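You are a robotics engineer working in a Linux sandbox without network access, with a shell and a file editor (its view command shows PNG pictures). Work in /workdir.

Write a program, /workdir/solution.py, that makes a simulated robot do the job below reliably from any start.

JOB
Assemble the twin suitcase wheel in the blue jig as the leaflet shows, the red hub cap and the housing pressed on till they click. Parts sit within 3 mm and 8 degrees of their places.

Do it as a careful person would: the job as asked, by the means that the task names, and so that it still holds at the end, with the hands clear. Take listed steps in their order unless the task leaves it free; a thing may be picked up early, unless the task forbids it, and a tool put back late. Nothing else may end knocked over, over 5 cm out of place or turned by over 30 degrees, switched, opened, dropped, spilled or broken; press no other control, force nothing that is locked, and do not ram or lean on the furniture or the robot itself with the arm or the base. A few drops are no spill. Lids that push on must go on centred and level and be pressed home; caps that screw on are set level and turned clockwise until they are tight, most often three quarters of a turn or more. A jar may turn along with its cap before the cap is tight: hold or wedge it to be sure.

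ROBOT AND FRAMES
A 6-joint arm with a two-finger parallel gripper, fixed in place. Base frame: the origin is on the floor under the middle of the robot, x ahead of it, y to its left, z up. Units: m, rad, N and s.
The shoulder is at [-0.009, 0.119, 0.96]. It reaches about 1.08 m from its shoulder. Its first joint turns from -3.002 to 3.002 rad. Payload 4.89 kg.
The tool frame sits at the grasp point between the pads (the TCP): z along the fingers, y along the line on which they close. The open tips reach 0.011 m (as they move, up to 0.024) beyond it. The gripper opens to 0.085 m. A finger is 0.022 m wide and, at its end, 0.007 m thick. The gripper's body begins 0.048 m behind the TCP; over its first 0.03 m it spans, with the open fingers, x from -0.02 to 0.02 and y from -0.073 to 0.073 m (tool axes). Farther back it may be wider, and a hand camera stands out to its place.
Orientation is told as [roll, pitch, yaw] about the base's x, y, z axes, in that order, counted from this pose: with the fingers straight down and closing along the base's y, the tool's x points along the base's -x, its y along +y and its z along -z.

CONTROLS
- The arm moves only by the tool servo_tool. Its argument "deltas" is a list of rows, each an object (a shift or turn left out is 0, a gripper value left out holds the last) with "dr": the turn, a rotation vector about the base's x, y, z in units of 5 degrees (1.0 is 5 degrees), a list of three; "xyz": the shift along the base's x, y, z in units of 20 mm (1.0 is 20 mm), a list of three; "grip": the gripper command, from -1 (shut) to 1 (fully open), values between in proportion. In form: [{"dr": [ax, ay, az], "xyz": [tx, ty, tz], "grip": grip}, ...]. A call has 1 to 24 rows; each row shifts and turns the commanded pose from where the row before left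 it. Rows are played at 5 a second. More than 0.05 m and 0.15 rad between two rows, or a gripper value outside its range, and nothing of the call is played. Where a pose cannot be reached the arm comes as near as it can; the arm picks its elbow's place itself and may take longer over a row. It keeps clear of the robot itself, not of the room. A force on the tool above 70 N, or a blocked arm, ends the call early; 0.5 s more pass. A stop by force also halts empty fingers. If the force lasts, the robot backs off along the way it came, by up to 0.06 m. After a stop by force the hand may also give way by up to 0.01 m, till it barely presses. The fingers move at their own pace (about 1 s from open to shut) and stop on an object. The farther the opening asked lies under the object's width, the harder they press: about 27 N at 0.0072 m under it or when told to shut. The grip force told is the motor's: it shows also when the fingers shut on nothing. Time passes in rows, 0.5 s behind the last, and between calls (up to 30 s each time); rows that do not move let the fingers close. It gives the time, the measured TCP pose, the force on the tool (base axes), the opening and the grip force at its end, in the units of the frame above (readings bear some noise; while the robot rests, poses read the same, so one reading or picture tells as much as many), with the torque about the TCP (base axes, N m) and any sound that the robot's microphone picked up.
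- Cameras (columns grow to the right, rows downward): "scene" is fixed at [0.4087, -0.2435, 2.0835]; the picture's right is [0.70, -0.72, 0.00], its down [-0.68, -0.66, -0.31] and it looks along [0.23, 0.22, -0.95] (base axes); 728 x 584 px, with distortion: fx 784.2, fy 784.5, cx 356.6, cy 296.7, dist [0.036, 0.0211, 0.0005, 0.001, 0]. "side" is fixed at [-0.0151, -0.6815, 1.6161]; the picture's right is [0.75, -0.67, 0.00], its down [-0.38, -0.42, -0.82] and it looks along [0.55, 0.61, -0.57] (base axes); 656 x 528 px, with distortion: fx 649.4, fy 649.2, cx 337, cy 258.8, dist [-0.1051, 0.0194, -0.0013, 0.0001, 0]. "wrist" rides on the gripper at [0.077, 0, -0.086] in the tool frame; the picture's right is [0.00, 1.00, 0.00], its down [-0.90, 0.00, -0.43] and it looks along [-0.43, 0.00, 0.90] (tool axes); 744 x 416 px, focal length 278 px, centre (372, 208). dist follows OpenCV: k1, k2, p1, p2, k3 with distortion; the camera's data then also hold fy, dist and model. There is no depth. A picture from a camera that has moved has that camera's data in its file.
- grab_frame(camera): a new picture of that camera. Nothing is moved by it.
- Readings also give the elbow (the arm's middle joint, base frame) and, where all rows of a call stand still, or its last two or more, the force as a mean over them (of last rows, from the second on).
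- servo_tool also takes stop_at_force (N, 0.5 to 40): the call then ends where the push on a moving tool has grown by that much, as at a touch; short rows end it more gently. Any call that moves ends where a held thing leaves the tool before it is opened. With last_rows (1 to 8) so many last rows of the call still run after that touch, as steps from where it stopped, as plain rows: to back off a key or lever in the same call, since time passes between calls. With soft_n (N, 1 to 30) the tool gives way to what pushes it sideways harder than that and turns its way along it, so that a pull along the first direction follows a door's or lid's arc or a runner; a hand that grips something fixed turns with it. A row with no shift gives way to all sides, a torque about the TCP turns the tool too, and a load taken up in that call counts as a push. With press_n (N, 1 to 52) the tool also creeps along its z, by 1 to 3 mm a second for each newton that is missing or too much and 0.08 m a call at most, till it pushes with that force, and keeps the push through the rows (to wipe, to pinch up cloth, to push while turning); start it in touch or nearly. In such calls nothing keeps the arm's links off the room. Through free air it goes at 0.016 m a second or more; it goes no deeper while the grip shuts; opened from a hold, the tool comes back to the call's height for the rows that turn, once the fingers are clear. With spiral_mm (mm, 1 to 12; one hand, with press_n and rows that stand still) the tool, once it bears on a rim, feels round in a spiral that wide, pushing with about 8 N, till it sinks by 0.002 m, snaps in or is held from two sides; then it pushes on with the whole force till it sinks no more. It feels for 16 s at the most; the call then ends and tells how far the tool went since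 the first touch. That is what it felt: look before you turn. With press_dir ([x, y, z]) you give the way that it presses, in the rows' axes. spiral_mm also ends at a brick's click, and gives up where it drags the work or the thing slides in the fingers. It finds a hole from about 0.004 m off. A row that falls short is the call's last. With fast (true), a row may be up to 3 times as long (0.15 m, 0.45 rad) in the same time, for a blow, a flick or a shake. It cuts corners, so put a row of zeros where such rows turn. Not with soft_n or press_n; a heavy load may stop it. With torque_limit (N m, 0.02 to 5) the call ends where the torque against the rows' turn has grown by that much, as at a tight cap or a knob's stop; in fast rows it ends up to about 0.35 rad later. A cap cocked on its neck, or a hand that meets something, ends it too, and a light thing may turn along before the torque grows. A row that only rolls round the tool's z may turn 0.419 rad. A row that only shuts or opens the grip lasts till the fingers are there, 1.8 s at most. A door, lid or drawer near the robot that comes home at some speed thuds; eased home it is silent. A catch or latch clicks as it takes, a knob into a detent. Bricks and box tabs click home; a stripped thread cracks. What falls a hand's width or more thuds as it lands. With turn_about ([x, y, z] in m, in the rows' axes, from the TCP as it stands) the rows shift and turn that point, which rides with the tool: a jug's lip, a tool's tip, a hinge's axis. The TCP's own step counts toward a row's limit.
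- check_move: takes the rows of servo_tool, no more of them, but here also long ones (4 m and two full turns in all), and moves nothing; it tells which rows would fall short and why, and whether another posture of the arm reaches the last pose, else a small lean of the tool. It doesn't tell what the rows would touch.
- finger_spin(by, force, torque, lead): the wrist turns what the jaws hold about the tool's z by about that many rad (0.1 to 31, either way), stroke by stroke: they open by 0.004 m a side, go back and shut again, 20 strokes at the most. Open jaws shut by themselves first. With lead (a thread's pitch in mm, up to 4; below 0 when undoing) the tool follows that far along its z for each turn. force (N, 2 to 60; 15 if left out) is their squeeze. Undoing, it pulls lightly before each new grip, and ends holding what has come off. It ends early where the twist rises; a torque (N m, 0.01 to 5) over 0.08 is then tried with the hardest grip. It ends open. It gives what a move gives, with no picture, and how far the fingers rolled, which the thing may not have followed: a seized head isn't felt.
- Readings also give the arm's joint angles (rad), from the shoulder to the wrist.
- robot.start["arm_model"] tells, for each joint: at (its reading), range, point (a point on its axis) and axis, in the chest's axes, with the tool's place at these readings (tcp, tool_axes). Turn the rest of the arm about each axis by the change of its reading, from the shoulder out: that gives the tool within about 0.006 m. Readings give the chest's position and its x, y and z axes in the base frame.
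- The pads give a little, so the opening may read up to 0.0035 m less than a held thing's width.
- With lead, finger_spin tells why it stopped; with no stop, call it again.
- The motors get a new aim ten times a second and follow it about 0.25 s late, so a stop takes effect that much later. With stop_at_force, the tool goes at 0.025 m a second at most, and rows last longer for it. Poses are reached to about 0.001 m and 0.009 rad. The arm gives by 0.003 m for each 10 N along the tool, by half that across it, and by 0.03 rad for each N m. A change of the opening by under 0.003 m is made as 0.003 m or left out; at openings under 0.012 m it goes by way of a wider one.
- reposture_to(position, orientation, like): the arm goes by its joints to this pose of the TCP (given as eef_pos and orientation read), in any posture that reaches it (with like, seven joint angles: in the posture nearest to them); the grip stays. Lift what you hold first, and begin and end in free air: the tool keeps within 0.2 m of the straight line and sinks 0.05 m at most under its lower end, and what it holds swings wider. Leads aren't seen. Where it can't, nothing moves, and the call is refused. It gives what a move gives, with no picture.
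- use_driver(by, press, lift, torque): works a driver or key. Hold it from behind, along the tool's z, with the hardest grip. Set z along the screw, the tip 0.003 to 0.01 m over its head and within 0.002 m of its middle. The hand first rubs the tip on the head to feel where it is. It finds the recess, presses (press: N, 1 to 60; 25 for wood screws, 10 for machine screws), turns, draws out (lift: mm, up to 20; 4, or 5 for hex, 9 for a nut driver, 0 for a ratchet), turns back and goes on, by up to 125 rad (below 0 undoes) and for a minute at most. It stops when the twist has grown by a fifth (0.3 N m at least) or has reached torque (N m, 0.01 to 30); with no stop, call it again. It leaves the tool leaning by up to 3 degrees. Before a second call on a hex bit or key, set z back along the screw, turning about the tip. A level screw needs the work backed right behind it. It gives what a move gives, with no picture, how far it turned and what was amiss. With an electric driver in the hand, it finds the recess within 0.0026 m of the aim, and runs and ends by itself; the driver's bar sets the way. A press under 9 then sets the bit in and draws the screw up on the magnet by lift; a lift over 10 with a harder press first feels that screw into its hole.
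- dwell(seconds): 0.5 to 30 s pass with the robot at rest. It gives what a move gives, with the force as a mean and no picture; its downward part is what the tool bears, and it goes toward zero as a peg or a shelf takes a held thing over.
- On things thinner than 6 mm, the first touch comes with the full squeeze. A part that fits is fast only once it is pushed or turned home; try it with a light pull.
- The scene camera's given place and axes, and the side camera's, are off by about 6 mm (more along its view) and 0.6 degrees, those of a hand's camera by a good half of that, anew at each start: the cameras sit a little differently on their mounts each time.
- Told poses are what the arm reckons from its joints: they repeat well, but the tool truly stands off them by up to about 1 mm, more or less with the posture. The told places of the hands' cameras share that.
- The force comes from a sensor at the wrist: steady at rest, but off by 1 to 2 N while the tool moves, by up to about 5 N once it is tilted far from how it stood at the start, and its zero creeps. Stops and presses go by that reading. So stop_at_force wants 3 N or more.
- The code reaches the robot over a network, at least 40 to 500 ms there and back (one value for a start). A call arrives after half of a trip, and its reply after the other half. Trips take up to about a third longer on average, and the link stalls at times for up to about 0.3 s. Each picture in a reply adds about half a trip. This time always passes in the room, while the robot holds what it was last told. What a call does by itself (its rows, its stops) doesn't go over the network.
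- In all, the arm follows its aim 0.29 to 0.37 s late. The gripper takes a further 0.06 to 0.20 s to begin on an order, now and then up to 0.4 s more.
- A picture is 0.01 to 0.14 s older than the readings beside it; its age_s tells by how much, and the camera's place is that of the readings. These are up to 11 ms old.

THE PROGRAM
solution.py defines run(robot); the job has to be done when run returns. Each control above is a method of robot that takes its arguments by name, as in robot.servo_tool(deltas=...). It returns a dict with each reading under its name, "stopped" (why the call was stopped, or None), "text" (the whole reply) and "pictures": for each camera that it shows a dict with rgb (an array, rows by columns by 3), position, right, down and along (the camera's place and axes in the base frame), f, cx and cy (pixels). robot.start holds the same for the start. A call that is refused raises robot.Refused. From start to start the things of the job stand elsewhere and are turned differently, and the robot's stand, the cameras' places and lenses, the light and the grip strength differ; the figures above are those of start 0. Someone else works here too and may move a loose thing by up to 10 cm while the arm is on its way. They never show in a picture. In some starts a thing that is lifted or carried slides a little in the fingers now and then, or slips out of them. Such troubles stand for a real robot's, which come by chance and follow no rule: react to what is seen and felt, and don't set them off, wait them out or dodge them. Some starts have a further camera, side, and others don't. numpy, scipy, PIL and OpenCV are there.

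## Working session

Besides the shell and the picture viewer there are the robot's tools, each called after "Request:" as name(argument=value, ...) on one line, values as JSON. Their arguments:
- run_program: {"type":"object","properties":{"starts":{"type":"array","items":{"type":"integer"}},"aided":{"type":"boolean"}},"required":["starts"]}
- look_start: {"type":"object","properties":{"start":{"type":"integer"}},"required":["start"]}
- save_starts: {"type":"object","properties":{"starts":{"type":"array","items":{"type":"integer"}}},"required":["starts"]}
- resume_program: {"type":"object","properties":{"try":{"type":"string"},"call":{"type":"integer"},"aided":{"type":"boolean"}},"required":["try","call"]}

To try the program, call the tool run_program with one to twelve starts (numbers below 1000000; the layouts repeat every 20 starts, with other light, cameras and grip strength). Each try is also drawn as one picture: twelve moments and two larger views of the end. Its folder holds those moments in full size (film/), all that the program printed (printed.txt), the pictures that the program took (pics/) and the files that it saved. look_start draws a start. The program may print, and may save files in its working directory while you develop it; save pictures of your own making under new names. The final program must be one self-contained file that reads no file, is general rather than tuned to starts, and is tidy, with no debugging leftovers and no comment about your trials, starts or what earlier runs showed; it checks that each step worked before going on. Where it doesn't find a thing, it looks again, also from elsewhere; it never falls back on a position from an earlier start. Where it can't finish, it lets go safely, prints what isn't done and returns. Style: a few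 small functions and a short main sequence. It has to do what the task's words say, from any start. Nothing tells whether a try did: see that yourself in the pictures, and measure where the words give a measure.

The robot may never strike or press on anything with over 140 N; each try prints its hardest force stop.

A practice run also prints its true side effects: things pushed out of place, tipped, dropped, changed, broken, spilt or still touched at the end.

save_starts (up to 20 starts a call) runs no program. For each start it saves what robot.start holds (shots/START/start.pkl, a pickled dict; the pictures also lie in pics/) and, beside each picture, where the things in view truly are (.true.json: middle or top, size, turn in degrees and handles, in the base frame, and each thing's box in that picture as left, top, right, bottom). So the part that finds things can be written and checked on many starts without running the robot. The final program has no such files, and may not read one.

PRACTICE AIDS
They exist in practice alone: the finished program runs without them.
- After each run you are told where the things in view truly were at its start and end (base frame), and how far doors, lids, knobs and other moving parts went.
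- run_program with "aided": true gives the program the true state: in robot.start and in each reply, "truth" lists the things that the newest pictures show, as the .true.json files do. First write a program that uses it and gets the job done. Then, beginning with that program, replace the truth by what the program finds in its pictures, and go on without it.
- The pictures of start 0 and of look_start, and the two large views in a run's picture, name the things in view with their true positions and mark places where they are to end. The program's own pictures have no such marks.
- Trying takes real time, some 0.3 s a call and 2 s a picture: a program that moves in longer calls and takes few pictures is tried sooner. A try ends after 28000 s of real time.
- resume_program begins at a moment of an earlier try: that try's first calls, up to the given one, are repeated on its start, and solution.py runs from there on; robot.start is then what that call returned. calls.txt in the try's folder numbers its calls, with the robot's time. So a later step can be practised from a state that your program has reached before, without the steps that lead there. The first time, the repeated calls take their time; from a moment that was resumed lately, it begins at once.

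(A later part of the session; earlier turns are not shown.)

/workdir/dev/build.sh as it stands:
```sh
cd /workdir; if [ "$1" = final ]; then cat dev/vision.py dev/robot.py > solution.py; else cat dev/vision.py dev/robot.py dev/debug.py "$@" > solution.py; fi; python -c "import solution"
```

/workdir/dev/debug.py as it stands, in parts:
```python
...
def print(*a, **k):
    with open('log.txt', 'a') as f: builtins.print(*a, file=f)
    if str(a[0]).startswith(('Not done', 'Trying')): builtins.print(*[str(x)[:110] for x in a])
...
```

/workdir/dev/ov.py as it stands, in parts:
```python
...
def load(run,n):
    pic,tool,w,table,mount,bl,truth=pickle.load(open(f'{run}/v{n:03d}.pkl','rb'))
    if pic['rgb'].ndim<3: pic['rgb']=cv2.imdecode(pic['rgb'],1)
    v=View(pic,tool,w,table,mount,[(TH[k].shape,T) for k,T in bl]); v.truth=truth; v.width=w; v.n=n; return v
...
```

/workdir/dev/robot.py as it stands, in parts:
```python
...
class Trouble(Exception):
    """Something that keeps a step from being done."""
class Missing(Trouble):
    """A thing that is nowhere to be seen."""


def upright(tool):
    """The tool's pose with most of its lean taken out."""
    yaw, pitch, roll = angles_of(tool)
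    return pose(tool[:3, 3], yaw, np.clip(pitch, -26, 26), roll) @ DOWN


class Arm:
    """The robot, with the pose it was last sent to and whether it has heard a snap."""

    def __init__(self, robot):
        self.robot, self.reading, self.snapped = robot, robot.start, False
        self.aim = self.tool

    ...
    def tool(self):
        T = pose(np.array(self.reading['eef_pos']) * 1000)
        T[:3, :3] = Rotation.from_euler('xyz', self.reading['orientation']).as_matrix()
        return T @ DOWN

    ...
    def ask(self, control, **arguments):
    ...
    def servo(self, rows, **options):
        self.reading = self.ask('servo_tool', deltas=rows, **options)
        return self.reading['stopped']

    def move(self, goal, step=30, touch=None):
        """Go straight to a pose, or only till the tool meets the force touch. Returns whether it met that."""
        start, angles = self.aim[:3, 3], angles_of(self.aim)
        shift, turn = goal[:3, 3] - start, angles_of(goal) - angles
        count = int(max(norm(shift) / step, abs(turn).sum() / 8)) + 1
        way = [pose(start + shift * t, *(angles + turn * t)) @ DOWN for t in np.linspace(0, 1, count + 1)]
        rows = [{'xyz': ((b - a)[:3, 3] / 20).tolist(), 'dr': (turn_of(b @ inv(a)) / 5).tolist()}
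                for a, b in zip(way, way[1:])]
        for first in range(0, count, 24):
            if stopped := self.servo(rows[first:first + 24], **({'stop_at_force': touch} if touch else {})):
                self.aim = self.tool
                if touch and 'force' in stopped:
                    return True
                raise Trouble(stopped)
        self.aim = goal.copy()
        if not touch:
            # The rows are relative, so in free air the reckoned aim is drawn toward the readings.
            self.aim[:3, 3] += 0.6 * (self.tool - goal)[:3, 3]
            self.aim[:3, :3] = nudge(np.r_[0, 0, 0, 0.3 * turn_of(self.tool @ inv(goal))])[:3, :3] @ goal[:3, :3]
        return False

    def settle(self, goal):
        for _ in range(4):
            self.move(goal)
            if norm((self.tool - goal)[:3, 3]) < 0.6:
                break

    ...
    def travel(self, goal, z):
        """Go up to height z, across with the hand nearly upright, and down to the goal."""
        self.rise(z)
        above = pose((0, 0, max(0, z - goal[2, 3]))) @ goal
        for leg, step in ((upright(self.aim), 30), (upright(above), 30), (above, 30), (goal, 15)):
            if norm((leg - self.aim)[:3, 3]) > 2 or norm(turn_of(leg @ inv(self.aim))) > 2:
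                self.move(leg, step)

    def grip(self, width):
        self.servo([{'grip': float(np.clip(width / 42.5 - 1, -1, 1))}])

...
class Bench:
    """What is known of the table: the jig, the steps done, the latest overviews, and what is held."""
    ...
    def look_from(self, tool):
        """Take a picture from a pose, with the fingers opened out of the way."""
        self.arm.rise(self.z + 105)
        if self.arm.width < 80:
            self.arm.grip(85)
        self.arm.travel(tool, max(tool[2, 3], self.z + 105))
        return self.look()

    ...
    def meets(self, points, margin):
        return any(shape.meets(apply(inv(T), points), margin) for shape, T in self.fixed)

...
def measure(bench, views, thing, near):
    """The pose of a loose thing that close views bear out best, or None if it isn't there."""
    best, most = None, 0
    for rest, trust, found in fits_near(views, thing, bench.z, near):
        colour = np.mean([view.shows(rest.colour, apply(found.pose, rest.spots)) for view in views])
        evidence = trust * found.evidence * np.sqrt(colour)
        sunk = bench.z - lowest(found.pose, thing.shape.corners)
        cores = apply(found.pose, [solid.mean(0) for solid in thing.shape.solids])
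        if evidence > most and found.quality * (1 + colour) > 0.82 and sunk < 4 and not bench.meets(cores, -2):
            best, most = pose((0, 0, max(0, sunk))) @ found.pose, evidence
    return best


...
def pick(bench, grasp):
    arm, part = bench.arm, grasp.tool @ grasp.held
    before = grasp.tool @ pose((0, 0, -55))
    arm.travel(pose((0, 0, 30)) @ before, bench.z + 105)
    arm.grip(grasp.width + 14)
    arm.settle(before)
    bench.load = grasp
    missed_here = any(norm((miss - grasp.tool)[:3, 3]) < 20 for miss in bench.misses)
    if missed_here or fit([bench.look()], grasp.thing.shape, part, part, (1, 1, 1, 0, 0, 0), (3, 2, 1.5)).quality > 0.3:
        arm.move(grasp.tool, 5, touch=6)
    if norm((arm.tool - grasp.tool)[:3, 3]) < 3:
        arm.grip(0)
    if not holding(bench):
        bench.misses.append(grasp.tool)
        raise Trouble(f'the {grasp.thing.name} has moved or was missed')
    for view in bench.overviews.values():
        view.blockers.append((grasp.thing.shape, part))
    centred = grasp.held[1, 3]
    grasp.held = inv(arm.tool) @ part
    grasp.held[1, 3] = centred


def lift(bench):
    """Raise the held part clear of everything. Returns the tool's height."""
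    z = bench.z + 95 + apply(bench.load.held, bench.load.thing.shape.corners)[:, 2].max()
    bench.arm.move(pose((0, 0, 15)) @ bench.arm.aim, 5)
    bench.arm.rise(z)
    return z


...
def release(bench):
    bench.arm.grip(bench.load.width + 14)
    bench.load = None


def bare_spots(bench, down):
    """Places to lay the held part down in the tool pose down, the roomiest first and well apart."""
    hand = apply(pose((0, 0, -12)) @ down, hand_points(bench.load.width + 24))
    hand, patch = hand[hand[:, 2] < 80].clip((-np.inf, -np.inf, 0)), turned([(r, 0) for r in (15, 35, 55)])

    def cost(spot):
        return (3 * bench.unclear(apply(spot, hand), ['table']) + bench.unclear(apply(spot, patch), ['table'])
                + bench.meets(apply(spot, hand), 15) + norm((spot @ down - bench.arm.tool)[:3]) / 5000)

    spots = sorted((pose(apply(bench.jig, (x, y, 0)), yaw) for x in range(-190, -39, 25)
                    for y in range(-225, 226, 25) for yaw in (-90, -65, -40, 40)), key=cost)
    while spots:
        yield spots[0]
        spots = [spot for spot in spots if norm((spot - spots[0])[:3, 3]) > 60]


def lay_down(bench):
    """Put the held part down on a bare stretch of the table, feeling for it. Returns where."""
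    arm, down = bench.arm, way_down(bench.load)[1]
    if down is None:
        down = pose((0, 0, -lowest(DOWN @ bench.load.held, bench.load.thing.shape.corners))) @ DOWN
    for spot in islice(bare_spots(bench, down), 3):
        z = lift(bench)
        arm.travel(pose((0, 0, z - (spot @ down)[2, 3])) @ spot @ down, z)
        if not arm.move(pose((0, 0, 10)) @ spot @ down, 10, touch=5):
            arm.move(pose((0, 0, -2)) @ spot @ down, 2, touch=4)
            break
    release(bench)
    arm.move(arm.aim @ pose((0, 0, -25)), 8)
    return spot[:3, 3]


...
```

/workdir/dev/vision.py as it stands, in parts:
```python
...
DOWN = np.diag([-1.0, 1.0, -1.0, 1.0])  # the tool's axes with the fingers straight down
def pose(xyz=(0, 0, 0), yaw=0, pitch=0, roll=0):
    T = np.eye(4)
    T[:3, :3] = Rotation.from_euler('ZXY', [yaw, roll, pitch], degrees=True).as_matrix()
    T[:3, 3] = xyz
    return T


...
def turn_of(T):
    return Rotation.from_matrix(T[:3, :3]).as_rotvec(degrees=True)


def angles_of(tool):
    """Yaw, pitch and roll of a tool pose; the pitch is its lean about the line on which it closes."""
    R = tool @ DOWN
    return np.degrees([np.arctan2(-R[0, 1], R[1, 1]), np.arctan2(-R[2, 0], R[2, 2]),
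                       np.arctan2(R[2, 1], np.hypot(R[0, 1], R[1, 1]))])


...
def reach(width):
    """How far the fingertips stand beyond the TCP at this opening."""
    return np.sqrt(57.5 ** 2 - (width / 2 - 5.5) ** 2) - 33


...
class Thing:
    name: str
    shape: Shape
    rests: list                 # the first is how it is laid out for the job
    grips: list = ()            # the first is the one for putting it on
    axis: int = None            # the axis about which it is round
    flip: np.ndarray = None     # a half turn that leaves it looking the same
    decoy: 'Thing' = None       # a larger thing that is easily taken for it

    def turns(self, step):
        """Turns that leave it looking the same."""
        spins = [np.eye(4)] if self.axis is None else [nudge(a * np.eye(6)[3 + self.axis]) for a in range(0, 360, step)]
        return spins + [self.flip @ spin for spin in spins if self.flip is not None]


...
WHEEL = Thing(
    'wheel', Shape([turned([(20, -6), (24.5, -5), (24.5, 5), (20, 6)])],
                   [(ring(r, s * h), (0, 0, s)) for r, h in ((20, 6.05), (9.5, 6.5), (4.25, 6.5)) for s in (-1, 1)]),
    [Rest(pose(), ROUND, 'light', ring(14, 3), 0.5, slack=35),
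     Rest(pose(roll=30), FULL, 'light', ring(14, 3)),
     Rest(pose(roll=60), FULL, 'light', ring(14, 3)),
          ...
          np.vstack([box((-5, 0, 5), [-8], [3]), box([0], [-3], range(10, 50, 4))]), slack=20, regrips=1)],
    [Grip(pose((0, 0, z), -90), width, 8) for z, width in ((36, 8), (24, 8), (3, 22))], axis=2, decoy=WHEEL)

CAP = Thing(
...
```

```bash
cd /workdir && cat dev/debug.py; cat dev/exp_rec.py; cat dev/rec.sh dev/sum.sh dev/log.sh; grep -n -i -A3 "out of reach" runs/021_start12*/log.txt | cut -c1-400 | head -40
```

```text
# ======== debug wrapper
import pickle, sys, time
np.set_printoptions(precision=1, suppress=True, linewidth=200)
import builtins
def print(*a, **k):
    with open('log.txt', 'a') as f: builtins.print(*a, file=f)
    if str(a[0]).startswith(('Not done', 'Trying')): builtins.print(*[str(x)[:110] for x in a])
_n = [0]; _truth = [None]; _calls = [0]
_SKIP = ('time_s','eef_pos','orientation','ft_force','ft_torque','gripper_width','grasp_force','joint angles','elbow','chest position','chest axes',"joints allow a turn about the tool's z of")
_ask = Arm.ask
def _who():
    f = sys._getframe(2)
    while f.f_code.co_name in ('servo', 'move', 'grip', 'settle', 'rise', 'travel', 'picture', '_dask'): f = f.f_back
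    return f.f_code.co_name
def _dask(self, control, **a):
    r = _ask(self, control, **a); _calls[0] += 1
    if control == 'grab_frame':
        _truth[0] = r.get('truth'); return r
    self.reading = r
    extra = [l.replace('the force on the tool changed by as much as was asked', 'FS').split('; the commanded')[0][:150] for l in r['text'].split('\n') if l.split(':')[0] not in _SKIP and not l.startswith('mean force')]
    if control != 'dwell' or extra:
        opts = {k: v for k, v in a.items() if k not in ('deltas', 'press_dir')}
        if 'deltas' in a and 'grip' in a['deltas'][0]: opts['grip'] = round((a['deltas'][0]['grip'] + 1) * 42.5)
        print(f"  {'mv' if not (opts or extra) else 'do'} #{_calls[0]} {_who()} {opts or ''} t={r['time_s']} p={self.tool[:3,3]} a={angles_of(self.tool)} F={r['ft_force']} w={self.width:.1f}", extra or '')
    return r
Arm.ask = _dask
_View = View.__init__
def _dview(self, picture, tool, width, table, mount, blockers=()):
    _View(self, picture, tool, width, table, mount, blockers); _n[0] += 1; self.n = _n[0]; self.truth = _truth[0]
    picture = dict(picture, rgb=cv2.imencode('.png', picture['rgb'])[1])
    pickle.dump((picture, tool, width, table, mount, [(_name(s), T) for s, T in blockers], _truth[0]), open(f'v{self.n:03d}.pkl', 'wb'))
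View.__init__ = _dview
def _name(shape): return [t.name for t in (JIG, PIN, WHEEL, FORK, CAP, BEARING, HOUSING) if t.shape is shape][0]
_TN = {'wheel': 'suitcase wheel', 'fork': 'wheel fork', 'housing': 'wheel housing'}
_C = {'axle pin': (0, 0, 26), 'hub cap': (0, 0, 5.5), 'fork': (8, -26.5, 0), 'housing': (0, -15.5, 0)}
def _desc(name, T, v):
    c = apply(T, _C.get(name, (0, 0, 0)))
    tr = sorted([t for t in v.truth or [] if t['name'] == _TN.get(name, name)], key=lambda t: norm(np.array(t['centre']) * 1000 - c))
    return f"c={c} ypr={angles_of(T @ DOWN).round()} " + (f"err={c - np.array(tr[0]['centre']) * 1000} tilt={tr[0]['tilt']}" if tr else '')
_fit = fit
_fits = []; _qs = {}; _slid = []
def _keep(*row): _fits.append(row); pickle.dump(_fits, open('fits.pkl', 'wb'))
def fit(views, shape, guess, frame, freedom, *a, **k):
    f = _fit(views, shape, guess, frame, freedom, *a, **k); name = _name(shape); v = views[-1]; who = sys._getframe(1).f_code.co_name
    if who == 'fits_near':
        _qs[tuple(f.pose[:2, 3].round(6))] = f.quality; return f
    if who == '<genexpr>':
        _slid.append(f); return f
    d = inv(frame) @ f.pose @ inv(guess) @ frame
    print(f"FIT {who} v{v.n} {name} q={f.quality:.2f} moved={d[:3,3]}{turn_of(d)} {_desc(name, f.pose, v)}")
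    _keep(who, v.n, name, f.pose, f.quality)
    return f
_measure = measure
def measure(bench, views, thing, near):
    t0 = time.time(); _qs.clear(); T = _measure(bench, views, thing, near); v = views[-1]
    if T is None: print(f'MEAS v{v.n} {thing.name} none near {near} best q={max(_qs.values(), default=0):.2f}')
    else:
        q = _qs[tuple(T[:2, 3].round(6))]
        print(f'MEAS v{v.n} {thing.name} q={q:.2f} {_desc(thing.name, T, v)} low={lowest(T, thing.shape.corners) - bench.z:.1f} {time.time() - t0:.0f}s')
        for v in views: _keep('measure', v.n, thing.name, T, q)
    return T
_plan = plan_grasp
def plan_grasp(bench, thing, T, views):
    t0 = time.time(); g = _plan(bench, thing, T, views); d = way_down(g)
    print('PLAN', angles_of(g.tool).round(), 'w', g.width, 'cost %.2f' % grasp_cost(bench, g, views), 'final' if g.final else f'down {d[0]:.2f} {angles_of(d[1]).round()} off {g.cost:.2f}', f'{time.time() - t0:.0f}s')
    return g
_release = release
def release(bench):
    who = sys._getframe(1)
    if who.f_code.co_name == 'put_on':
        L = who.f_locals; print('short %.1f' % ((L['seat'] - bench.arm.tool @ L['held'])[:3, 3] @ L['way']))
    _release(bench)
_in_hand = in_hand
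def in_hand(bench):
    _slid.clear(); old = bench.load.held
    try: return _in_hand(bench)
    finally:
        if _slid:
            f = max(_slid, key=lambda f: f.quality)
            if np.allclose(inv(bench.arm.tool) @ f.pose, bench.load.held): print(f'SLID q={f.quality:.2f}', (bench.load.held - old)[:3, 3], turn_of(bench.load.held @ inv(old)))

def _drop(bench, step, rng):
    arm = bench.arm; seat, way = step.seat(bench.jig); z = lift(bench)
    goal = pose(-(step.depth + 6) * way) @ seat @ inv(bench.load.held); goal[2, 3] = z
    f = rng.uniform(0.1, 0.9); a0, a1 = angles_of(arm.aim), angles_of(goal)
    d = goal[:3, 3] - arm.aim[:3, 3]
    arm.move(pose(arm.aim[:3, 3] + f * d, *(a0 + f * (a1 - a0))) @ DOWN)
    u = d / norm(d) * rng.uniform(0, 0.8); w = bench.load.width + 6
    arm.servo([{'xyz': u.tolist(), 'grip': w / 42.5 - 1}] * 3); arm.aim = arm.tool
    arm.ask('dwell', seconds=1); bench.load = None

def run(robot):
    rng = np.random.default_rng(int(robot.start['pictures']['wrist']['rgb'].sum()) % 99973)
    bench = Bench(Arm(robot)); find_jig(bench)
    for step in [STEPS[i] for i in ORDER]:
        thing = step.thing; left = DROPS; fails = 0; print('=====', thing.name)
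        while fails < 5:
            try:
                fetch(bench, thing)
                if left < DROPS: print('RESULT', thing.name, 'recovered, fails', fails)
                if not left:
                    lay_down(bench); bench.overviews.clear(); break
                lift(bench); in_hand(bench)
                _drop(bench, step, rng); left -= 1; fails = 0; print('DROP', thing.name)
                let_go(bench); bench.overviews.clear()
            except Trouble as t:
                print('trouble:', t); fails += 1 + 5 * isinstance(t, Missing)
                let_go(bench); bench.overviews.clear()
        else: print('RESULT', thing.name, 'FAILED')
ORDER, DROPS = (0, 2, 4, 5, 6), 1
# condensed recovery log: only what follows a DROP
for d in "$@"; do echo "== $d"; awk '/^DROP/{p=1} /^=====/{p=0} p||/^trouble|^RESULT|^Trying|left the tool/' $d/log.txt | grep "^MEAS\|^PLAN\|^trouble\|^Trying\|^RESULT\|^DROP\|left the tool" | sed 's/ c=\[/ [/; s/  */ /g; s/\[ /[/g; s/\. / /g; s/\.\]/]/g; s/ F=.*w=/ w=/; s/ [0-9]*s$//' | cut -c1-150; done
for d in "$@"; do echo "== $d: short $(grep "^short" $d/log.txt | tr '\n' ' ' | sed 's/short //g')| q $(grep "^MEAS" $d/log.txt | sed 's/.*none.*/none/; s/.* q=0\([0-9.]*\).*/\1/' | tr '\n' ' ')| on $(grep "FIT is_on" $d/log.txt | sed 's/.* q=0*\([0-9.]*\).*/\1/' | tr '\n' ' ')| snap $(grep 'snap' $d/log.txt | sed "s/ *do #[0-9]* \([a-z_]*\) {'[a-z_]*': \([^}]*\)}.*/\1:\2/" | tr '\n' ' ')| $(tail -5 $d/log.txt | grep -o '^Done\|^Not done')"; grep "^SLID\|^Trying\|left the tool\|thud\|Traceback\|out of reach\|blocked" $d/log.txt | sed 's/ F=.*w=/ w=/' | cut -c1-170; done
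sed -e "s/stopped: the force on the tool changed by as much[^]]*/FS/" $1/log.txt | grep -v "^  mv" | cut -c1-${2:-220}
runs/021_start120/log.txt:67:  do #112 lay_down  t=172.2 p=[719.6 197.2 871.4] a=[40.1 56.4  0.2] F=[0.8, -2.0, 0.0] w=8.0 ['out of reach, approached as far as the arm can: row 5 (row 5: joint 3 at its end (1 is at the shoulder); short by 0.001 m and 0.105 rad)']
runs/021_start120/log.txt:68:  do #113 lay_down  t=173.1 p=[718.1 197.2 871. ] a=[40.1 56.9  0.1] F=[0.9, -2.2, -0.2] w=8.0 ['out of reach, approached as far as the arm can: row 1 (row 1: joint 3 at its end (1 is at the shoulder); short by 0.002 m and 0.07 rad)']
runs/021_start120/log.txt:69:  do #114 lay_down {'stop_at_force': 5} t=176.4 p=[717.3 196.3 811. ] a=[40.1 58.9 -0.1] F=[0.4, -2.4, 0.1] w=8.0 ['out of reach, approached as far as the arm can: row 7 (row 7: joint 3 at its end (1 is at the shoulder); short by 0.01 m and 0.017 rad)']
runs/021_start120/log.txt-70-  do #115 lay_down {'stop_at_force': 4} t=178.5 p=[717.6 196.5 799.5] a=[40.1 58.9 -0.1] F=[-0.2, -2.0, 0.0] w=8.0 
runs/021_start120/log.txt-71-  do #116 release {'grip': 22} t=179.8 p=[717.6 196.5 799.6] a=[40.1 58.9 -0.1] F=[-0.2, -1.9, 0.6] w=21.6 
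runs/021_start120/log.txt:72:  do #117 lay_down  t=180.7 p=[718.2 197.2 800.3] a=[40.1 58.9 -0.1] F=[0.1, -1.3, 0.7] w=21.6 ['out of reach, approached as far as the arm can: row 1 (row 1: joint 3 at its end (1 is at the shoulder); short by 0.004 m and 0.0 rad)']
runs/021_start120/log.txt:73:  do #118 look_from  t=182.2 p=[716.7 196.1 839.7] a=[40.2 58.7 -0. ] F=[1.4, -2.0, 0.2] w=21.6 ['out of reach, approached as far as the arm can: row 4 (row 4: joint 3 at its end (1 is at the shoulder); short by 0.014 m and 0.0 rad)']
runs/021_start120/log.txt-74-  do #119 look_from {'grip': 85} t=183.9 p=[716.7 196.2 839.6] a=[40.2 58.7 -0. ] F=[1.4, -2.0, 0.4] w=85.3 
runs/021_start120/log.txt-75-  mv #120 look_from  t=184.8 p=[716.5 196.2 842.7] a=[40.2 58.6 -0.1] F=[1.6, -1.5, 0.2] w=85.3 
runs/021_start120/log.txt-76-  mv #121 look_from  t=186.7 p=[716.5 196.6 843.1] a=[40.3 22.2 -0.4] F=[-0.3, -0.3, -0.5] w=85.3 
--
runs/021_start120/log.txt:174:  do #262 lay_down  t=446.1 p=[756.2 302.8 883.9] a=[40.  31.7 10.1] F=[0.8, -1.1, -0.3] w=8.8 ['out of reach, approached as far as the arm can: row 2 (row 2: joint 3 at its end (1 is at the shoulder); short by 0.001 m and 0.122 rad)']
runs/021_start120/log.txt:175:  do #263 lay_down  t=447.0 p=[755.8 302.1 883.6] a=[39.9 31.7 10.2] F=[0.9, -1.1, -0.5] w=8.8 ['out of reach, approached as far as the arm can: row 1 (row 1: joint 3 at its end (1 is at the shoulder); short by 0.001 m and 0.087 rad)']
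runs/021_start120/log.txt:176:  do #264 lay_down {'stop_at_force': 5} t=448.6 p=[753.8 301.5 865.1] a=[40.2 33.2 10. ] F=[0.4, -1.0, 0.7] w=8.8 ['out of reach, approached as far as the arm can: row 3 (row 3: joint 3 at its end (1 is at the shoulder); short by 0.009 m and 0.017 rad)']
runs/021_start120/log.txt-177-  do #265 lay_down {'stop_at_force': 4} t=450.7 p=[753.6 301.7 853.3] a=[40.2 33.2 10. ] F=[0.5, -1.1, 0.4] w=8.8 
runs/021_start120/log.txt-178-  do #266 release {'grip': 22} t=451.8 p=[753.6 301.6 853.2] a=[40.4 33.2 10. ] F=[0.5, -0.9, 0.9] w=21.6 
runs/021_start120/log.txt:179:  do #267 lay_down  t=452.9 p=[756.  304.2 854.6] a=[40.3 33.   9.5] F=[0.4, -0.5, 0.6] w=21.6 ['out of reach, approached as far as the arm can: row 2 (row 2: joint 3 at its end (1 is at the shoulder); short by 0.008 m and 0.0 rad)']
runs/021_start120/log.txt:180:  do #268 look_from  t=454.0 p=[754.7 303.9 866.8] a=[40.3 32.9  9.5] F=[0.3, -0.9, 0.2] w=21.6 ['out of reach, approached as far as the arm can: row 2 (row 2: joint 3 at its end (1 is at the shoulder); short by 0.012 m and 0.0 rad)']
runs/021_start120/log.txt-181-  do #269 look_from {'grip': 85} t=456.1 p=[754.8 303.7 866.8] a=[40.3 32.9  9.5] F=[0.2, -0.9, 0.2] w=85.3 
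runs/021_start120/log.txt-182-  mv #270 look_from  t=457.6 p=[754.9 303.4 866.2] a=[40.5  8.   9.7] F=[0.6, 0.5, 0.6] w=85.3 
runs/021_start120/log.txt-183-  mv #271 look_from  t=460.1 p=[689.8 284.  848.4] a=[ 80.  -12.7  -0.1] F=[0.3, 1.1, -0.1] w=85.3 
--
runs/021_start120/log.txt:210:  do #316 lay_down  t=550.3 p=[755.6 301.  884.2] a=[40.1 31.8 10.1] F=[0.6, -1.3, 0.2] w=8.8 ['out of reach, approached as far as the arm can: row 2 (row 2: joint 3 at its end (1 is at the shoulder); short by 0.001 m and 0.122 rad)']
runs/021_start120/log.txt:211:  do #317 lay_down  t=551.2 p=[754.1 300.8 883.2] a=[40.  32.5  9.9] F=[0.3, -1.1, 0.3] w=8.8 ['out of reach, approached as far as the arm can: row 1 (row 1: joint 3 at its end (1 is at the shoulder); short by 0.002 m and 0.07 rad)']
runs/021_start120/log.txt:212:  do #318 lay_down {'stop_at_force': 5} t=552.9 p=[753.1 300.  863.4] a=[40.4 33.5  9.7] F=[1.1, -1.2, 0.2] w=8.8 ['out of reach, approached as far as the arm can: row 3 (row 3: joint 3 at its end (1 is at the shoulder); short by 0.01 m and 0.017 rad)']
runs/021_start120/log.txt-213-  do #319 lay_down {'stop_at_force': 4} t=555.0 p=[753.1 300.  851.6] a=[40.4 33.5  9.6] F=[1.2, -0.6, 0.8] w=8.8 
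runs/021_start120/log.txt-214-  do #320 release {'grip': 22} t=556.2 p=[753.1 300.  851.6] a=[40.4 33.5  9.6] F=[1.1, -0.6, 1.1] w=21.6 
runs/021_start120/log.txt:215:  do #321 lay_down  t=557.4 p=[755.6 302.1 853.8] a=[40.4 33.4  9.7] F=[0.3, -0.4, 0.0] w=21.6 ['out of reach, approached as far as the arm can: row 2 (row 2: joint 3 at its end (1 is at the shoulder); short by 0.008 m and 0.0 rad)']
runs/021_start120/log.txt:216:  do #322 look_from  t=558.4 p=[754.4 301.7 866.2] a=[40.5 33.2  9.6] F=[0.4, -1.2, 0.3] w=21.6 ['out of reach, approached as far as the arm can: row 2 (row 2: joint 3 at its end (1 is at the shoulder); short by 0.01 m and 0.0 rad)']
runs/021_start120/log.txt-217-  do #323 look_from {'grip': 85} t=560.1 p=[754.3 301.7 866.2] a=[40.5 33.4  9.6] F=[0.4, -0.9, 0.1] w=85.3 
runs/021_start120/log.txt-218-  mv #324 look_from  t=561.6 p=[754.5 302.2 866.1] a=[40.5 11.4  9.6] F=[0.5, 0.4, -1.2] w=85.3 
runs/021_start120/log.txt-219-  mv #325 look_from  t=564.1 p=[689.2 284.2 848.6] a=[ 80.  -10.   -0.1] F=[0.9, 1.3, 0.0] w=85.3 
--
runs/021_start120/log.txt:353:  do #527 lay_down  t=923.1 p=[634.  284.4 767.1] a=[40.1 69.9  0.2] F=[0.1, -2.1, 0.7] w=35.6 ['out of reach, approached as far as the arm can: row 3 (row 3: joint 3 at its end (1 is at the shoulder); short by 0.005 m and 0.0 rad)']
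runs/021_start120/log.txt-354-  mv #528 look_from  t=925.2 p=[632.9 284.3 842.9] a=[40.2 69.7  0.1] F=[1.1, -2.1, 0.0] w=35.6 
runs/021_start120/log.txt-355-  do #529 look_from {'grip': 85} t=927.0 p=[632.8 284.2 842.8] a=[40.2 69.7  0.1] F=[1.1, -1.8, 0.0] w=85.3 
runs/021_start120/log.txt-356-  mv #530 look_from  t=928.1 p=[632.8 284.1 843.7] a=[40.2 69.7  0.1] F=[0.5, -2.0, 0.0] w=85.3 
--
runs/021_start120/log.txt:378:  do #557 lay_down  t=980.7 p=[634.7 284.9 768.3] a=[40.2 69.7 -0.1] F=[-0.2, -2.0, 0.6] w=36.0 ['out of reach, approached as far as the arm can: row 4 (row 4: joint 3 at its end (1 is at the shoulder); short by 0.004 m and 0.0 rad)']
runs/021_start120/log.txt-379-  mv #558 look_from  t=982.7 p=[633.1 283.5 843.7] a=[40.2 69.8 -0.1] F=[0.8, -1.8, 0.0] w=36.0 
```

```bash
cd /workdir && cat > dev/exp_chk.py <<'EOF'

def run(robot):
    bench = Bench(Arm(robot)); arm = bench.arm
    builtins.print(robot.start['arm_model'])
    def rows(way): return [{'xyz': ((b - a)[:3, 3] / 20).tolist(), 'dr': (turn_of(b @ inv(a)) / 5).tolist()} for a, b in zip(way, way[1:])]
    for k, (p, yaw, pitch) in enumerate([((730, 285, 760), 40, 70), ((600, 0, 760), -90, 70)]):
        g = pose(p, yaw, pitch) @ DOWN
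        r = robot.check_move(deltas=rows([arm.aim, upright(pose((0, 0, 100)) @ g), pose((0, 0, 100)) @ g, g]))
        builtins.print({k: v for k, v in r.items() if k != 'pictures'})
    for yaw in (-140, -115, -90, -65, -40, 0, 40, 65, 90, 115, 140):
        out = []
        for x in (530, 630, 730):
            s = ''
            for y in (-250, -150, -50, 50, 150, 250, 350):
                g = pose((x, y, 760), yaw, 70) @ DOWN
                r = robot.check_move(deltas=rows([arm.aim, upright(pose((0, 0, 100)) @ g), pose((0, 0, 100)) @ g, g, g @ pose((0, 0, -25))]))
                t = r['text']; print(yaw, x, y, t)
                s += 'x' if 'short by' in t else '.'
            out.append(s)
        builtins.print(yaw, *out)
EOF
sh dev/build.sh dev/exp_chk.py
```

```text
(no output)
```

Request:
run_program(starts=[140])

```text
start 140: the program ran to its end; ended at 36 s after 233 calls; force stops 0; side effects: none; picture: runs/022_start140/film.png
truly, at the start (base frame, m): axle pin middle [0.734, 0.332, 0.766], turned 91.0 degrees; suitcase wheel middle [0.894, 0.175, 0.746], turned 126.0 degrees; suitcase wheel middle [0.609, 0.143, 0.746], turned 150.0 degrees; wheel fork middle [0.826, -0.178, 0.768], turned 0.0 degrees; thrust bearing middle [0.745, -0.173, 0.763], turned 0.0 degrees; hub cap middle [0.895, -0.121, 0.746], turned 17.0 degrees; wheel housing middle [0.68, -0.039, 0.76], turned -3.0 degrees; roll of webbing middle [0.64, 0.505, 0.75], turned -90.0 degrees
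truly, at the end (base frame, m): axle pin middle [0.734, 0.332, 0.766], turned 91.0 degrees; suitcase wheel middle [0.894, 0.175, 0.746], turned 126.0 degrees; suitcase wheel middle [0.609, 0.143, 0.746], turned 150.0 degrees; wheel fork middle [0.826, -0.178, 0.768], turned 0.0 degrees; thrust bearing middle [0.745, -0.173, 0.763], turned 0.0 degrees; hub cap middle [0.895, -0.121, 0.746], turned 17.0 degrees; wheel housing middle [0.68, -0.039, 0.76], turned -3.0 degrees; roll of webbing middle [0.64, 0.505, 0.75], turned -90.0 degrees
{'at': [0.31521, -0.06091, 0.0, 1.96908, 1.90852, 1.57132, 0.31486], 'range': [[-2.96706, 2.96706], [-1.65806, 1.95477], [0.0, 0.0], [0.03491, 2.86234], [-1.15192, 4.76475], [-2.96706, 2.96706], [-3.05433, 3.05433]], 'point': [[0.06, 0.0, 0.0], [0.0172, 0.1312, 0.0], [0.0172, 0.1312, 0.0], [0.0333, -0.0014, 0.4242], [0.3849, 0.1133, 0.2944], [0.3456, 0.2341, 0.2944], [0.4407, 0.265, 0.1944]], 'axis': [[0.0, 0.0, 1.0], [-0.31, 0.9507, 0.0], [0.0, 0.0, 0.0], [-0.31, 0.9507, 0.0], [0.31, -0.9507, 0.0], [-0.9507, -0.31, -0.0002], [0.0004, -0.0004, -1.0]], 'slides': [False, False, False, False, False, False, False], 'tcp': [0.4407, 0.265, 0.0524], 'tool_axes': [[-1.0, -0.0004, -0.0004], [-0.0004, 1.0, -0.0004], [0.0004, -0.0004, -1.0]]}
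{'stopped': None, 'text': 'would fall short: row 2, 3 (row 2: joint 3 at its end (1 is at the shoulder); short by 0.001 m and 0.454 rad; no clear posture reaches the last pose from here)', 'would fall short': 'row 2, 3 (row 2: joint 3 at its end (1 is at the shoulder); short by 0.001 m and 0.454 rad; no clear posture reaches the last pose from here)'}
{'stopped': None, 'text': 'every row is in reach', 'every row is in reach': ''}
-140 ...xx.. ....... .......
-115 ....... ....... .......
-90 ....... ....... .......
-65 ....... ....... x......
-40 ....... x...... xxxx..x
0 ....... ......x xxxxxxx
40 ....... ......x ...xxxx
65 ....... ......x .....xx
90 xxx.... xxx.... xxx...x
115 ..xxx.. ...xx.. ...xxx.
140 xx..xxx x....xx ......x
```

```bash
cd /workdir && cat dev/t_conf.py; ls dev; grep -h "^MEAS" runs/02[01]_*/log.txt runs/01[679]_*/log.txt | grep -v none | awk '{n=$3; if($4!~/^q=/){n=$3"_"$4; q=$5} else q=$4; print n, q}' | sort | awk '{a[$1]=a[$1]" "substr($2,4)} END{for(k in a) print k, a[k]}'
```

```text
import sys,time; sys.path.insert(0,'dev')
from ov import *
from multiprocessing import Pool
cv2.setNumThreads(1)
order=[PIN,WHEEL,FORK,CAP,BEARING,HOUSING]; cases=[]
for run in sorted(glob.glob('runs/016_*')):
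    m=[f for f in pickle.load(open(run+'/fits.pkl','rb')) if f[0]=='measure']
    for a,b in zip(m[::2],m[1::2]):
        U=TH[a[2]]; k=[t.name for t in order].index(U.name)
        cases+=[(run,a[1],b[1],T.name,U.name,apply(a[3],U.shape.corners).mean(0)) for T in order[:k]]
def one(case):
    run,a,b,T,U,c=case; vs=[load(run,a),load(run,b)]; th=TH[T]; z=[P for s,P in vs[0].blockers if s is JIG.shape][0][2,3]
    res=[(f.quality,f.evidence,np.mean([v.shows(rest.colour,apply(f.pose,rest.spots)) for v in vs])) for rest,tr,f in fits_near(vs,th,z,c) if z-lowest(f.pose,th.shape.corners)<4]
    return T,U,max(res,default=(0,0,0))
if __name__=='__main__':
    with Pool(2) as p: res=p.map(one,cases)
    for key in sorted({r[:2] for r in res}):
        rs=sorted([r[2] for r in res if r[:2]==key])[::-1]
        if rs[0][0]>0.3: print(key[0],'on',key[1],['q%.2f ev%.0f col%.2f'%r for r in rs[:3]])
base.py
build.sh
cal0.py
cal14.npy
cal14b.npy
cal4.npy
colstat.py
debug.py
edge.py
exp_chk.py
exp_drop.py
exp_pin.py
exp_rec.py
log.sh
m_bear.py
m_fing.py
m_jig.py
m_jig2.py
m_jig3.py
m_parts.py
ov.py
proto.py
rec.sh
robot.py
robot_v2.py
robot_v3.py
sheet.py
show.py
sum.sh
t_bad.py
t_conf.py
t_drops.py
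t_find.py
t_hand.py
t_meas.py
t_pin.py
t_pin2.py
t_pinr.py
t_plan.py
t_rank.py
t_seat.py
t_six.py
t_slides.py
vision.py
vision_v2.py
vision_v3.py
hub_cap  .41 .41 .43 .47 .47 .80 .84 .89 .90 .91 .92 .93 .97 .97 .98 .98 .98 .99 .99 .99 .99 .99 .00 .00 .00 .00 .00 .00
axle_pin  .48 .49 .52 .53 .54 .56 .58 .59 .59 .59 .60 .60 .60 .61 .61 .61 .61 .63 .63 .63 .64 .64 .67 .72 .75 .77 .78 .81 .81 .84 .85 .85 .86 .87 .87 .87 .89 .89 .90 .90 .90 .90 .90 .90 .91 .91 .91 .91 .91 .92 .92 .92 .92 .93
wheel  .74 .83 .84 .87 .89 .90 .93 .95 .96 .96 .98 .99 .99
thrust_bearing  .45 .46 .48 .50 .76 .79 .80 .81 .84 .85 .85 .86 .86 .87 .87 .88 .88 .89 .93
housing  .69 .69 .72 .77 .77 .78 .79 .80 .81 .81 .81 .82 .82 .83 .83 .84 .85 .85 .85 .89
fork  .63 .64 .66 .66 .67 .67 .69 .69 .69 .70 .71 .71 .71 .71 .72 .72 .73 .73 .73 .75 .77 .78
```

```bash
cd /workdir && grep -n -B14 -A2 "^trouble: the axle pin has moved" runs/021_start121/log.txt | grep -v "mv #" | cut -c1-230 | head -60
```

```text
56-MEAS v26 axle pin q=0.61 c=[686.8 103.5 755.3] ypr=[-81.  -1. -82.] err=[-0.2 -0.5  1.3] tilt=82 low=0.0 5s
57-PLAN [ 10. -20.  -0.] w 8 cost 2.07 down 2.01 [ 0. -3.  0.] off 0.00 1s
59-  do #103 pick {'grip': 22} t=193.9 p=[660.7  99.3 855.2] a=[ 10.1 -20.1   0. ] F=[-1.5, -0.5, -0.6] w=22.4 
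62-FIT pick v27 axle pin q=0.67 moved=[ 0.1 -0.3 -0.4][-0. -0.  0.] c=[686.4 103.6 755. ] ypr=[99.  1. 82.] err=[-0.6 -0.4  1. ] tilt=82
63-  do #108 pick {'stop_at_force': 6} t=201.8 p=[678.4 102.2 773.3] a=[ 10.1 -20.1   0. ] F=[-0.6, -0.1, 0.3] w=22.4 
64-  do #109 pick {'grip': 0} t=203.7 p=[678.3 102.2 773.2] a=[ 10.1 -20.1   0. ] F=[-0.7, -0.3, 0.3] w=0.0 
65:trouble: the axle pin has moved or was missed
66-  do #110 release {'grip': 22} t=205.3 p=[678.3 102.2 773.2] a=[ 10.1 -20.1   0. ] F=[-0.8, -0.2, 0.2] w=22.0 
--
81-MEAS v38 axle pin q=0.60 c=[571.3 130.7 748.6] ypr=[100. 178. -81.] err=[ 0.3 -0.3  0.6] tilt=99 low=0.0 7s
82-PLAN [12.  0.  0.] w 8 cost 2.10 down 2.00 [-0.  0.  0.] off 0.02 1s
84-  do #148 pick {'grip': 22} t=283.3 p=[569.2 130.7 854.9] a=[12.2 -0.   0.3] F=[0.0, -0.3, 0.3] w=22.4 
86-FIT pick v39 axle pin q=0.48 moved=[ 0.4 -0.7  0.2][ 0.  0. -0.] c=[571.3 131.1 747.9] ypr=[ -80. -178.   81.] err=[ 0.3  0.1 -0.1] tilt=99
87-  do #152 pick {'stop_at_force': 6} t=290.1 p=[569.5 129.9 776.7] a=[12.2 -0.   0.2] F=[-0.5, 0.2, 1.4] w=22.0 ['stopped in row 12: FS']
88:trouble: the axle pin has moved or was missed
89-  do #153 release {'grip': 22} t=291.3 p=[569.5 129.8 776.7] a=[12.2 -0.   0.3] F=[-0.3, 0.2, 1.0] w=22.0 
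```

```bash
cd /workdir && sed -n 64,100p runs/021_start121/log.txt | grep -v "mv #" | cut -c1-200; python dev/ov.py 121:27,38,39 110 80 2
```

```text
  do #109 pick {'grip': 0} t=203.7 p=[678.3 102.2 773.2] a=[ 10.1 -20.1   0. ] F=[-0.7, -0.3, 0.3] w=0.0 
trouble: the axle pin has moved or was missed
  do #110 release {'grip': 22} t=205.3 p=[678.3 102.2 773.2] a=[ 10.1 -20.1   0. ] F=[-0.8, -0.2, 0.2] w=22.0 
  do #112 look_from {'grip': 85} t=210.1 p=[678.2 102.1 890.5] a=[ 10.1 -20.1   0. ] F=[-0.7, -0.6, -0.2] w=84.8 
MEAS v38 axle pin q=0.60 c=[571.3 130.7 748.6] ypr=[100. 178. -81.] err=[ 0.3 -0.3  0.6] tilt=99 low=0.0 7s
PLAN [12.  0.  0.] w 8 cost 2.10 down 2.00 [-0.  0.  0.] off 0.02 1s
  do #148 pick {'grip': 22} t=283.3 p=[569.2 130.7 854.9] a=[12.2 -0.   0.3] F=[0.0, -0.3, 0.3] w=22.4 
FIT pick v39 axle pin q=0.48 moved=[ 0.4 -0.7  0.2][ 0.  0. -0.] c=[571.3 131.1 747.9] ypr=[ -80. -178.   81.] err=[ 0.3  0.1 -0.1] tilt=99
  do #152 pick {'stop_at_force': 6} t=290.1 p=[569.5 129.9 776.7] a=[12.2 -0.   0.2] F=[-0.5, 0.2, 1.4] w=22.0 ['stopped in row 12: FS']
trouble: the axle pin has moved or was missed
  do #153 release {'grip': 22} t=291.3 p=[569.5 129.8 776.7] a=[12.2 -0.   0.3] F=[-0.3, 0.2, 1.0] w=22.0 
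  do #155 look_from {'grip': 85} t=296.2 p=[569.2 129.9 891.2] a=[12.2 -0.   0.3] F=[0.0, -0.2, 0.1] w=85.2 Traceback (most recent call last):
  File "/workdir/dev/ov.py", line 20, in <module>
    r,n=spec.split(':'); n=int(n); run=sorted(glob.glob(f'/workdir/runs/*{r}'))[-1]; v=load(run,n)
    ^^^
ValueError: not enough values to unpack (expected 2, got 1)
```

View /workdir/view/a.png

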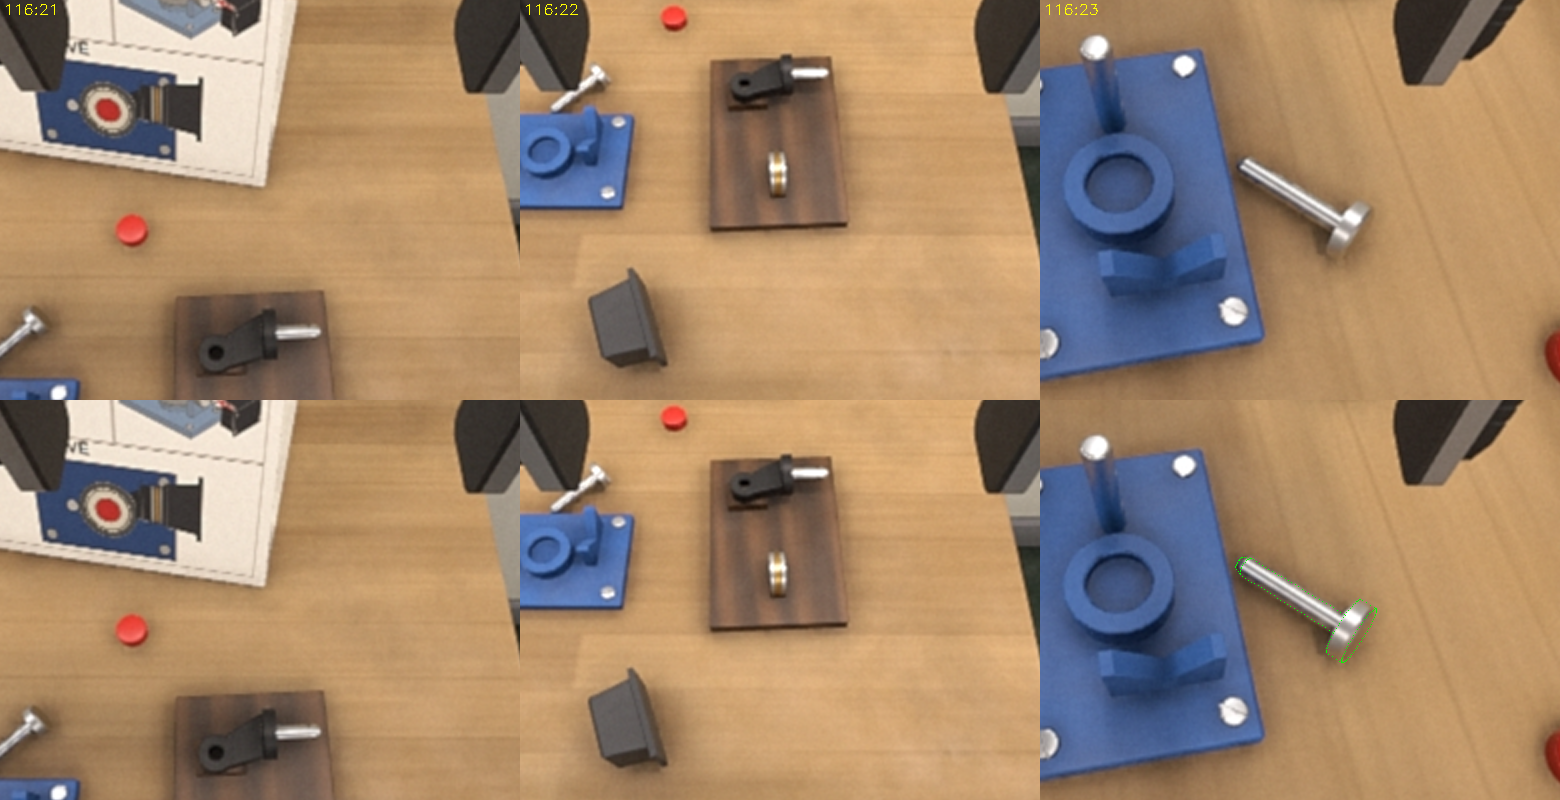

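```bash
cd /workdir && python dev/ov.py 121:27,121:38,121:39 110 80 2
```

```text
(no output)
```

View /workdir/view/a.png

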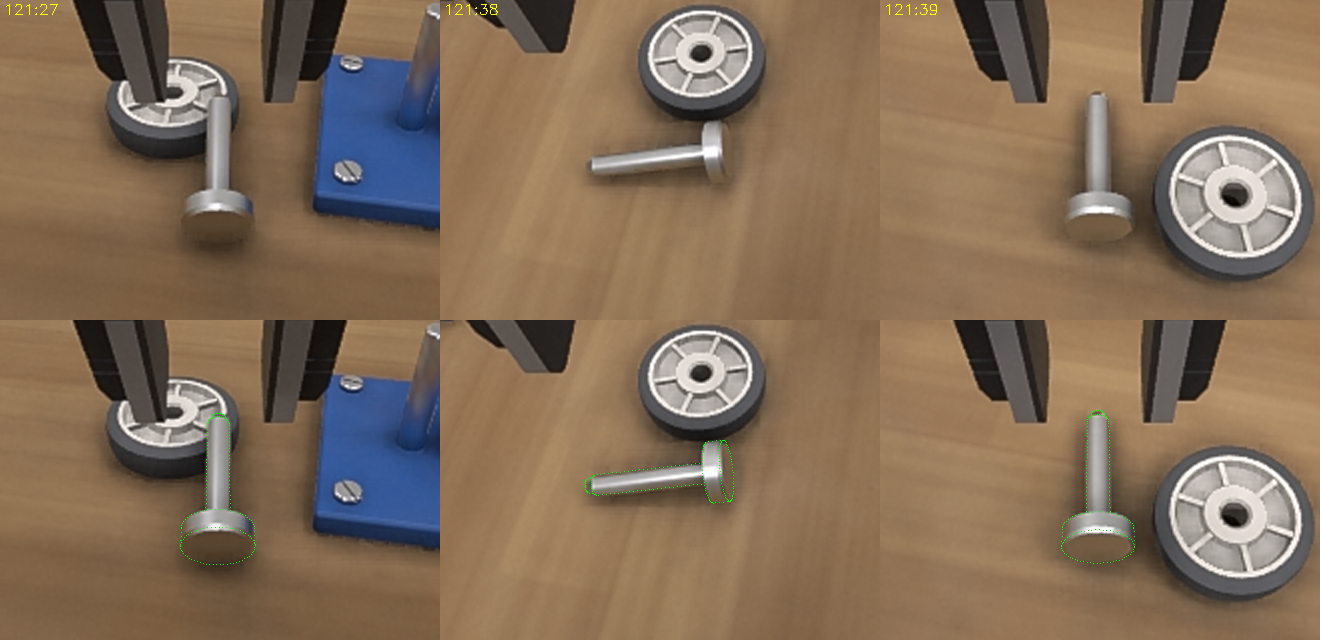

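```bash
cd /workdir && cp dev/robot.py dev/robot_v4.py && cp dev/vision.py dev/vision_v4.py && python - <<'EOF'
import re
p='dev/robot.py'; s=open(p).read()
def rep(a,b):
    global s
    assert s.count(a)==1,(s.count(a),a); s=s.replace(a,b)
rep('''    """A thing that is nowhere to be seen."""

''','''    """A thing that is nowhere to be seen."""


class TooFar(Trouble):
    """A pose that the arm does not reach."""


def rows_between(start, goal, count):
    """Servo rows that change a tool's place and its angles evenly."""
    shift, turn = (goal - start)[:3, 3], angles_of(goal) - angles_of(start)
    way = [pose(start[:3, 3] + shift * t, *(angles_of(start) + turn * t)) @ DOWN for t in np.linspace(0, 1, count + 1)]
    return [{'xyz': ((b - a)[:3, 3] / 20).tolist(), 'dr': (turn_of(b @ inv(a)) / 5).tolist()}
            for a, b in zip(way, way[1:])]

''')
rep('''        self.reading = self.ask('servo_tool', deltas=rows, **options)
        return self.reading['stopped']
''','''        self.reading = self.ask('servo_tool', deltas=rows, **options)
        if 'out of reach' in self.reading['text']:
            self.aim = self.tool
            raise TooFar('a pose is out of reach')
        return self.reading['stopped']

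    def reaches(self, *goals):
        rows = [row for a, b in zip((self.aim, *goals), goals) for row in rows_between(a, b, 3)]
        return 'fall short' not in self.ask('check_move', deltas=rows)['text']
''')
rep('''        start, angles = self.aim[:3, 3], angles_of(self.aim)
        shift, turn = goal[:3, 3] - start, angles_of(goal) - angles
        count = int(max(norm(shift) / step, abs(turn).sum() / 8)) + 1
        way = [pose(start + shift * t, *(angles + turn * t)) @ DOWN for t in np.linspace(0, 1, count + 1)]
        rows = [{'xyz': ((b - a)[:3, 3] / 20).tolist(), 'dr': (turn_of(b @ inv(a)) / 5).tolist()}
                for a, b in zip(way, way[1:])]
        for first in range(0, count, 24):
''','''        shift, turn = norm((goal - self.aim)[:3, 3]), abs(angles_of(goal) - angles_of(self.aim)).sum()
        rows = rows_between(self.aim, goal, int(max(shift / step, turn / 8)) + 1)
        for first in range(0, len(rows), 24):
''')
rep('''        self.arm.travel(tool, max(tool[2, 3], self.z + 105))
''','''        with suppress(TooFar):
            self.arm.travel(tool, max(tool[2, 3], self.z + 105))
''')
rep('''        if evidence > most and found.quality * (1 + colour) > 0.82 and sunk < 4 and not bench.meets(cores, -2):
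''','''        clear = found.quality > max(thing.least, 0.82 / (1 + colour))
        if evidence > most and clear and sunk < 4 and not bench.meets(cores, -2):
''')
rep('''    arm.travel(pose((0, 0, 30)) @ before, bench.z + 105)
    arm.grip(grasp.width + 14)
    arm.settle(before)
    bench.load = grasp
    missed_here = any(norm((miss - grasp.tool)[:3, 3]) < 20 for miss in bench.misses)
''','''    missed_here = any(norm((miss - grasp.tool)[:3, 3]) < 20 for miss in bench.misses)
    bench.misses.append(grasp.tool)
    arm.travel(pose((0, 0, 30)) @ before, bench.z + 105)
    arm.grip(grasp.width + 14)
    arm.settle(before)
    bench.load = grasp
''')
rep('''        bench.misses.append(grasp.tool)
        raise Trouble(f'the {grasp.thing.name} has moved or was missed')
''','''        raise Trouble(f'the {grasp.thing.name} has moved or was missed')
    bench.misses.pop()
''')
rep('''                    for y in range(-225, 226, 25) for yaw in (-90, -65, -40, 40)), key=cost)
    while spots:
        yield spots[0]
        spots = [spot for spot in spots if norm((spot - spots[0])[:3, 3]) > 60]
''','''                    for y in range(-225, 226, 25) for yaw in (-115, -90, -65, -40, 40)), key=cost)
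    while spots:
        spot = spots.pop(0)
        drawn_back = spot @ down @ pose((0, 0, -40))
        if bench.arm.reaches(upright(pose((0, 0, 100)) @ drawn_back), pose((0, 0, 100)) @ drawn_back, drawn_back):
            yield spot
            spots = [other for other in spots if norm((other - spot)[:3, 3]) > 60]
''')
rep('''    for spot in islice(bare_spots(bench, down), 3):
        z = lift(bench)
        arm.travel(pose((0, 0, z - (spot @ down)[2, 3])) @ spot @ down, z)
        if not arm.move(pose((0, 0, 10)) @ spot @ down, 10, touch=5):
            arm.move(pose((0, 0, -2)) @ spot @ down, 2, touch=4)
            break
    release(bench)
    arm.move(arm.aim @ pose((0, 0, -25)), 8)
    return spot[:3, 3]
''','''    z = lift(bench)
    for spot in islice(bare_spots(bench, down), 6):
        arm.travel(pose((0, 0, z - (spot @ down)[2, 3])) @ spot @ down, z)
        if not arm.move(pose((0, 0, 10)) @ spot @ down, 10, touch=5):
            arm.move(pose((0, 0, -2)) @ spot @ down, 2, touch=4)
            release(bench)
            arm.move(arm.aim @ pose((0, 0, -25)), 8)
            return spot[:3, 3]
    raise Trouble(f'there is no room to lay the {bench.load.thing.name} down')
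''')
open(p,'w').write(s)
p='dev/vision.py'; s=open(p).read()
rep('''    decoy: 'Thing' = None       # a larger thing that is easily taken for it
''','''    decoy: 'Thing' = None       # a larger thing that is easily taken for it
    least: float = 0.56         # the least quality of a fit that shows it
''')
rep("((36, 8), (24, 8), (3, 22))], axis=2, decoy=WHEEL)","((36, 8), (24, 8), (3, 22))],\n    axis=2, decoy=WHEEL, least=0.42)")
open(p,'w').write(s)
p='dev/debug.py'; s=open(p).read()
rep('''    self.reading = r
''','''    if control == 'check_move':
        print('  chk', r['text'][:60]); return r
    self.reading = r
''')
open(p,'w').write(s)
EOF
sh dev/build.sh
```

```text
(no output)
```

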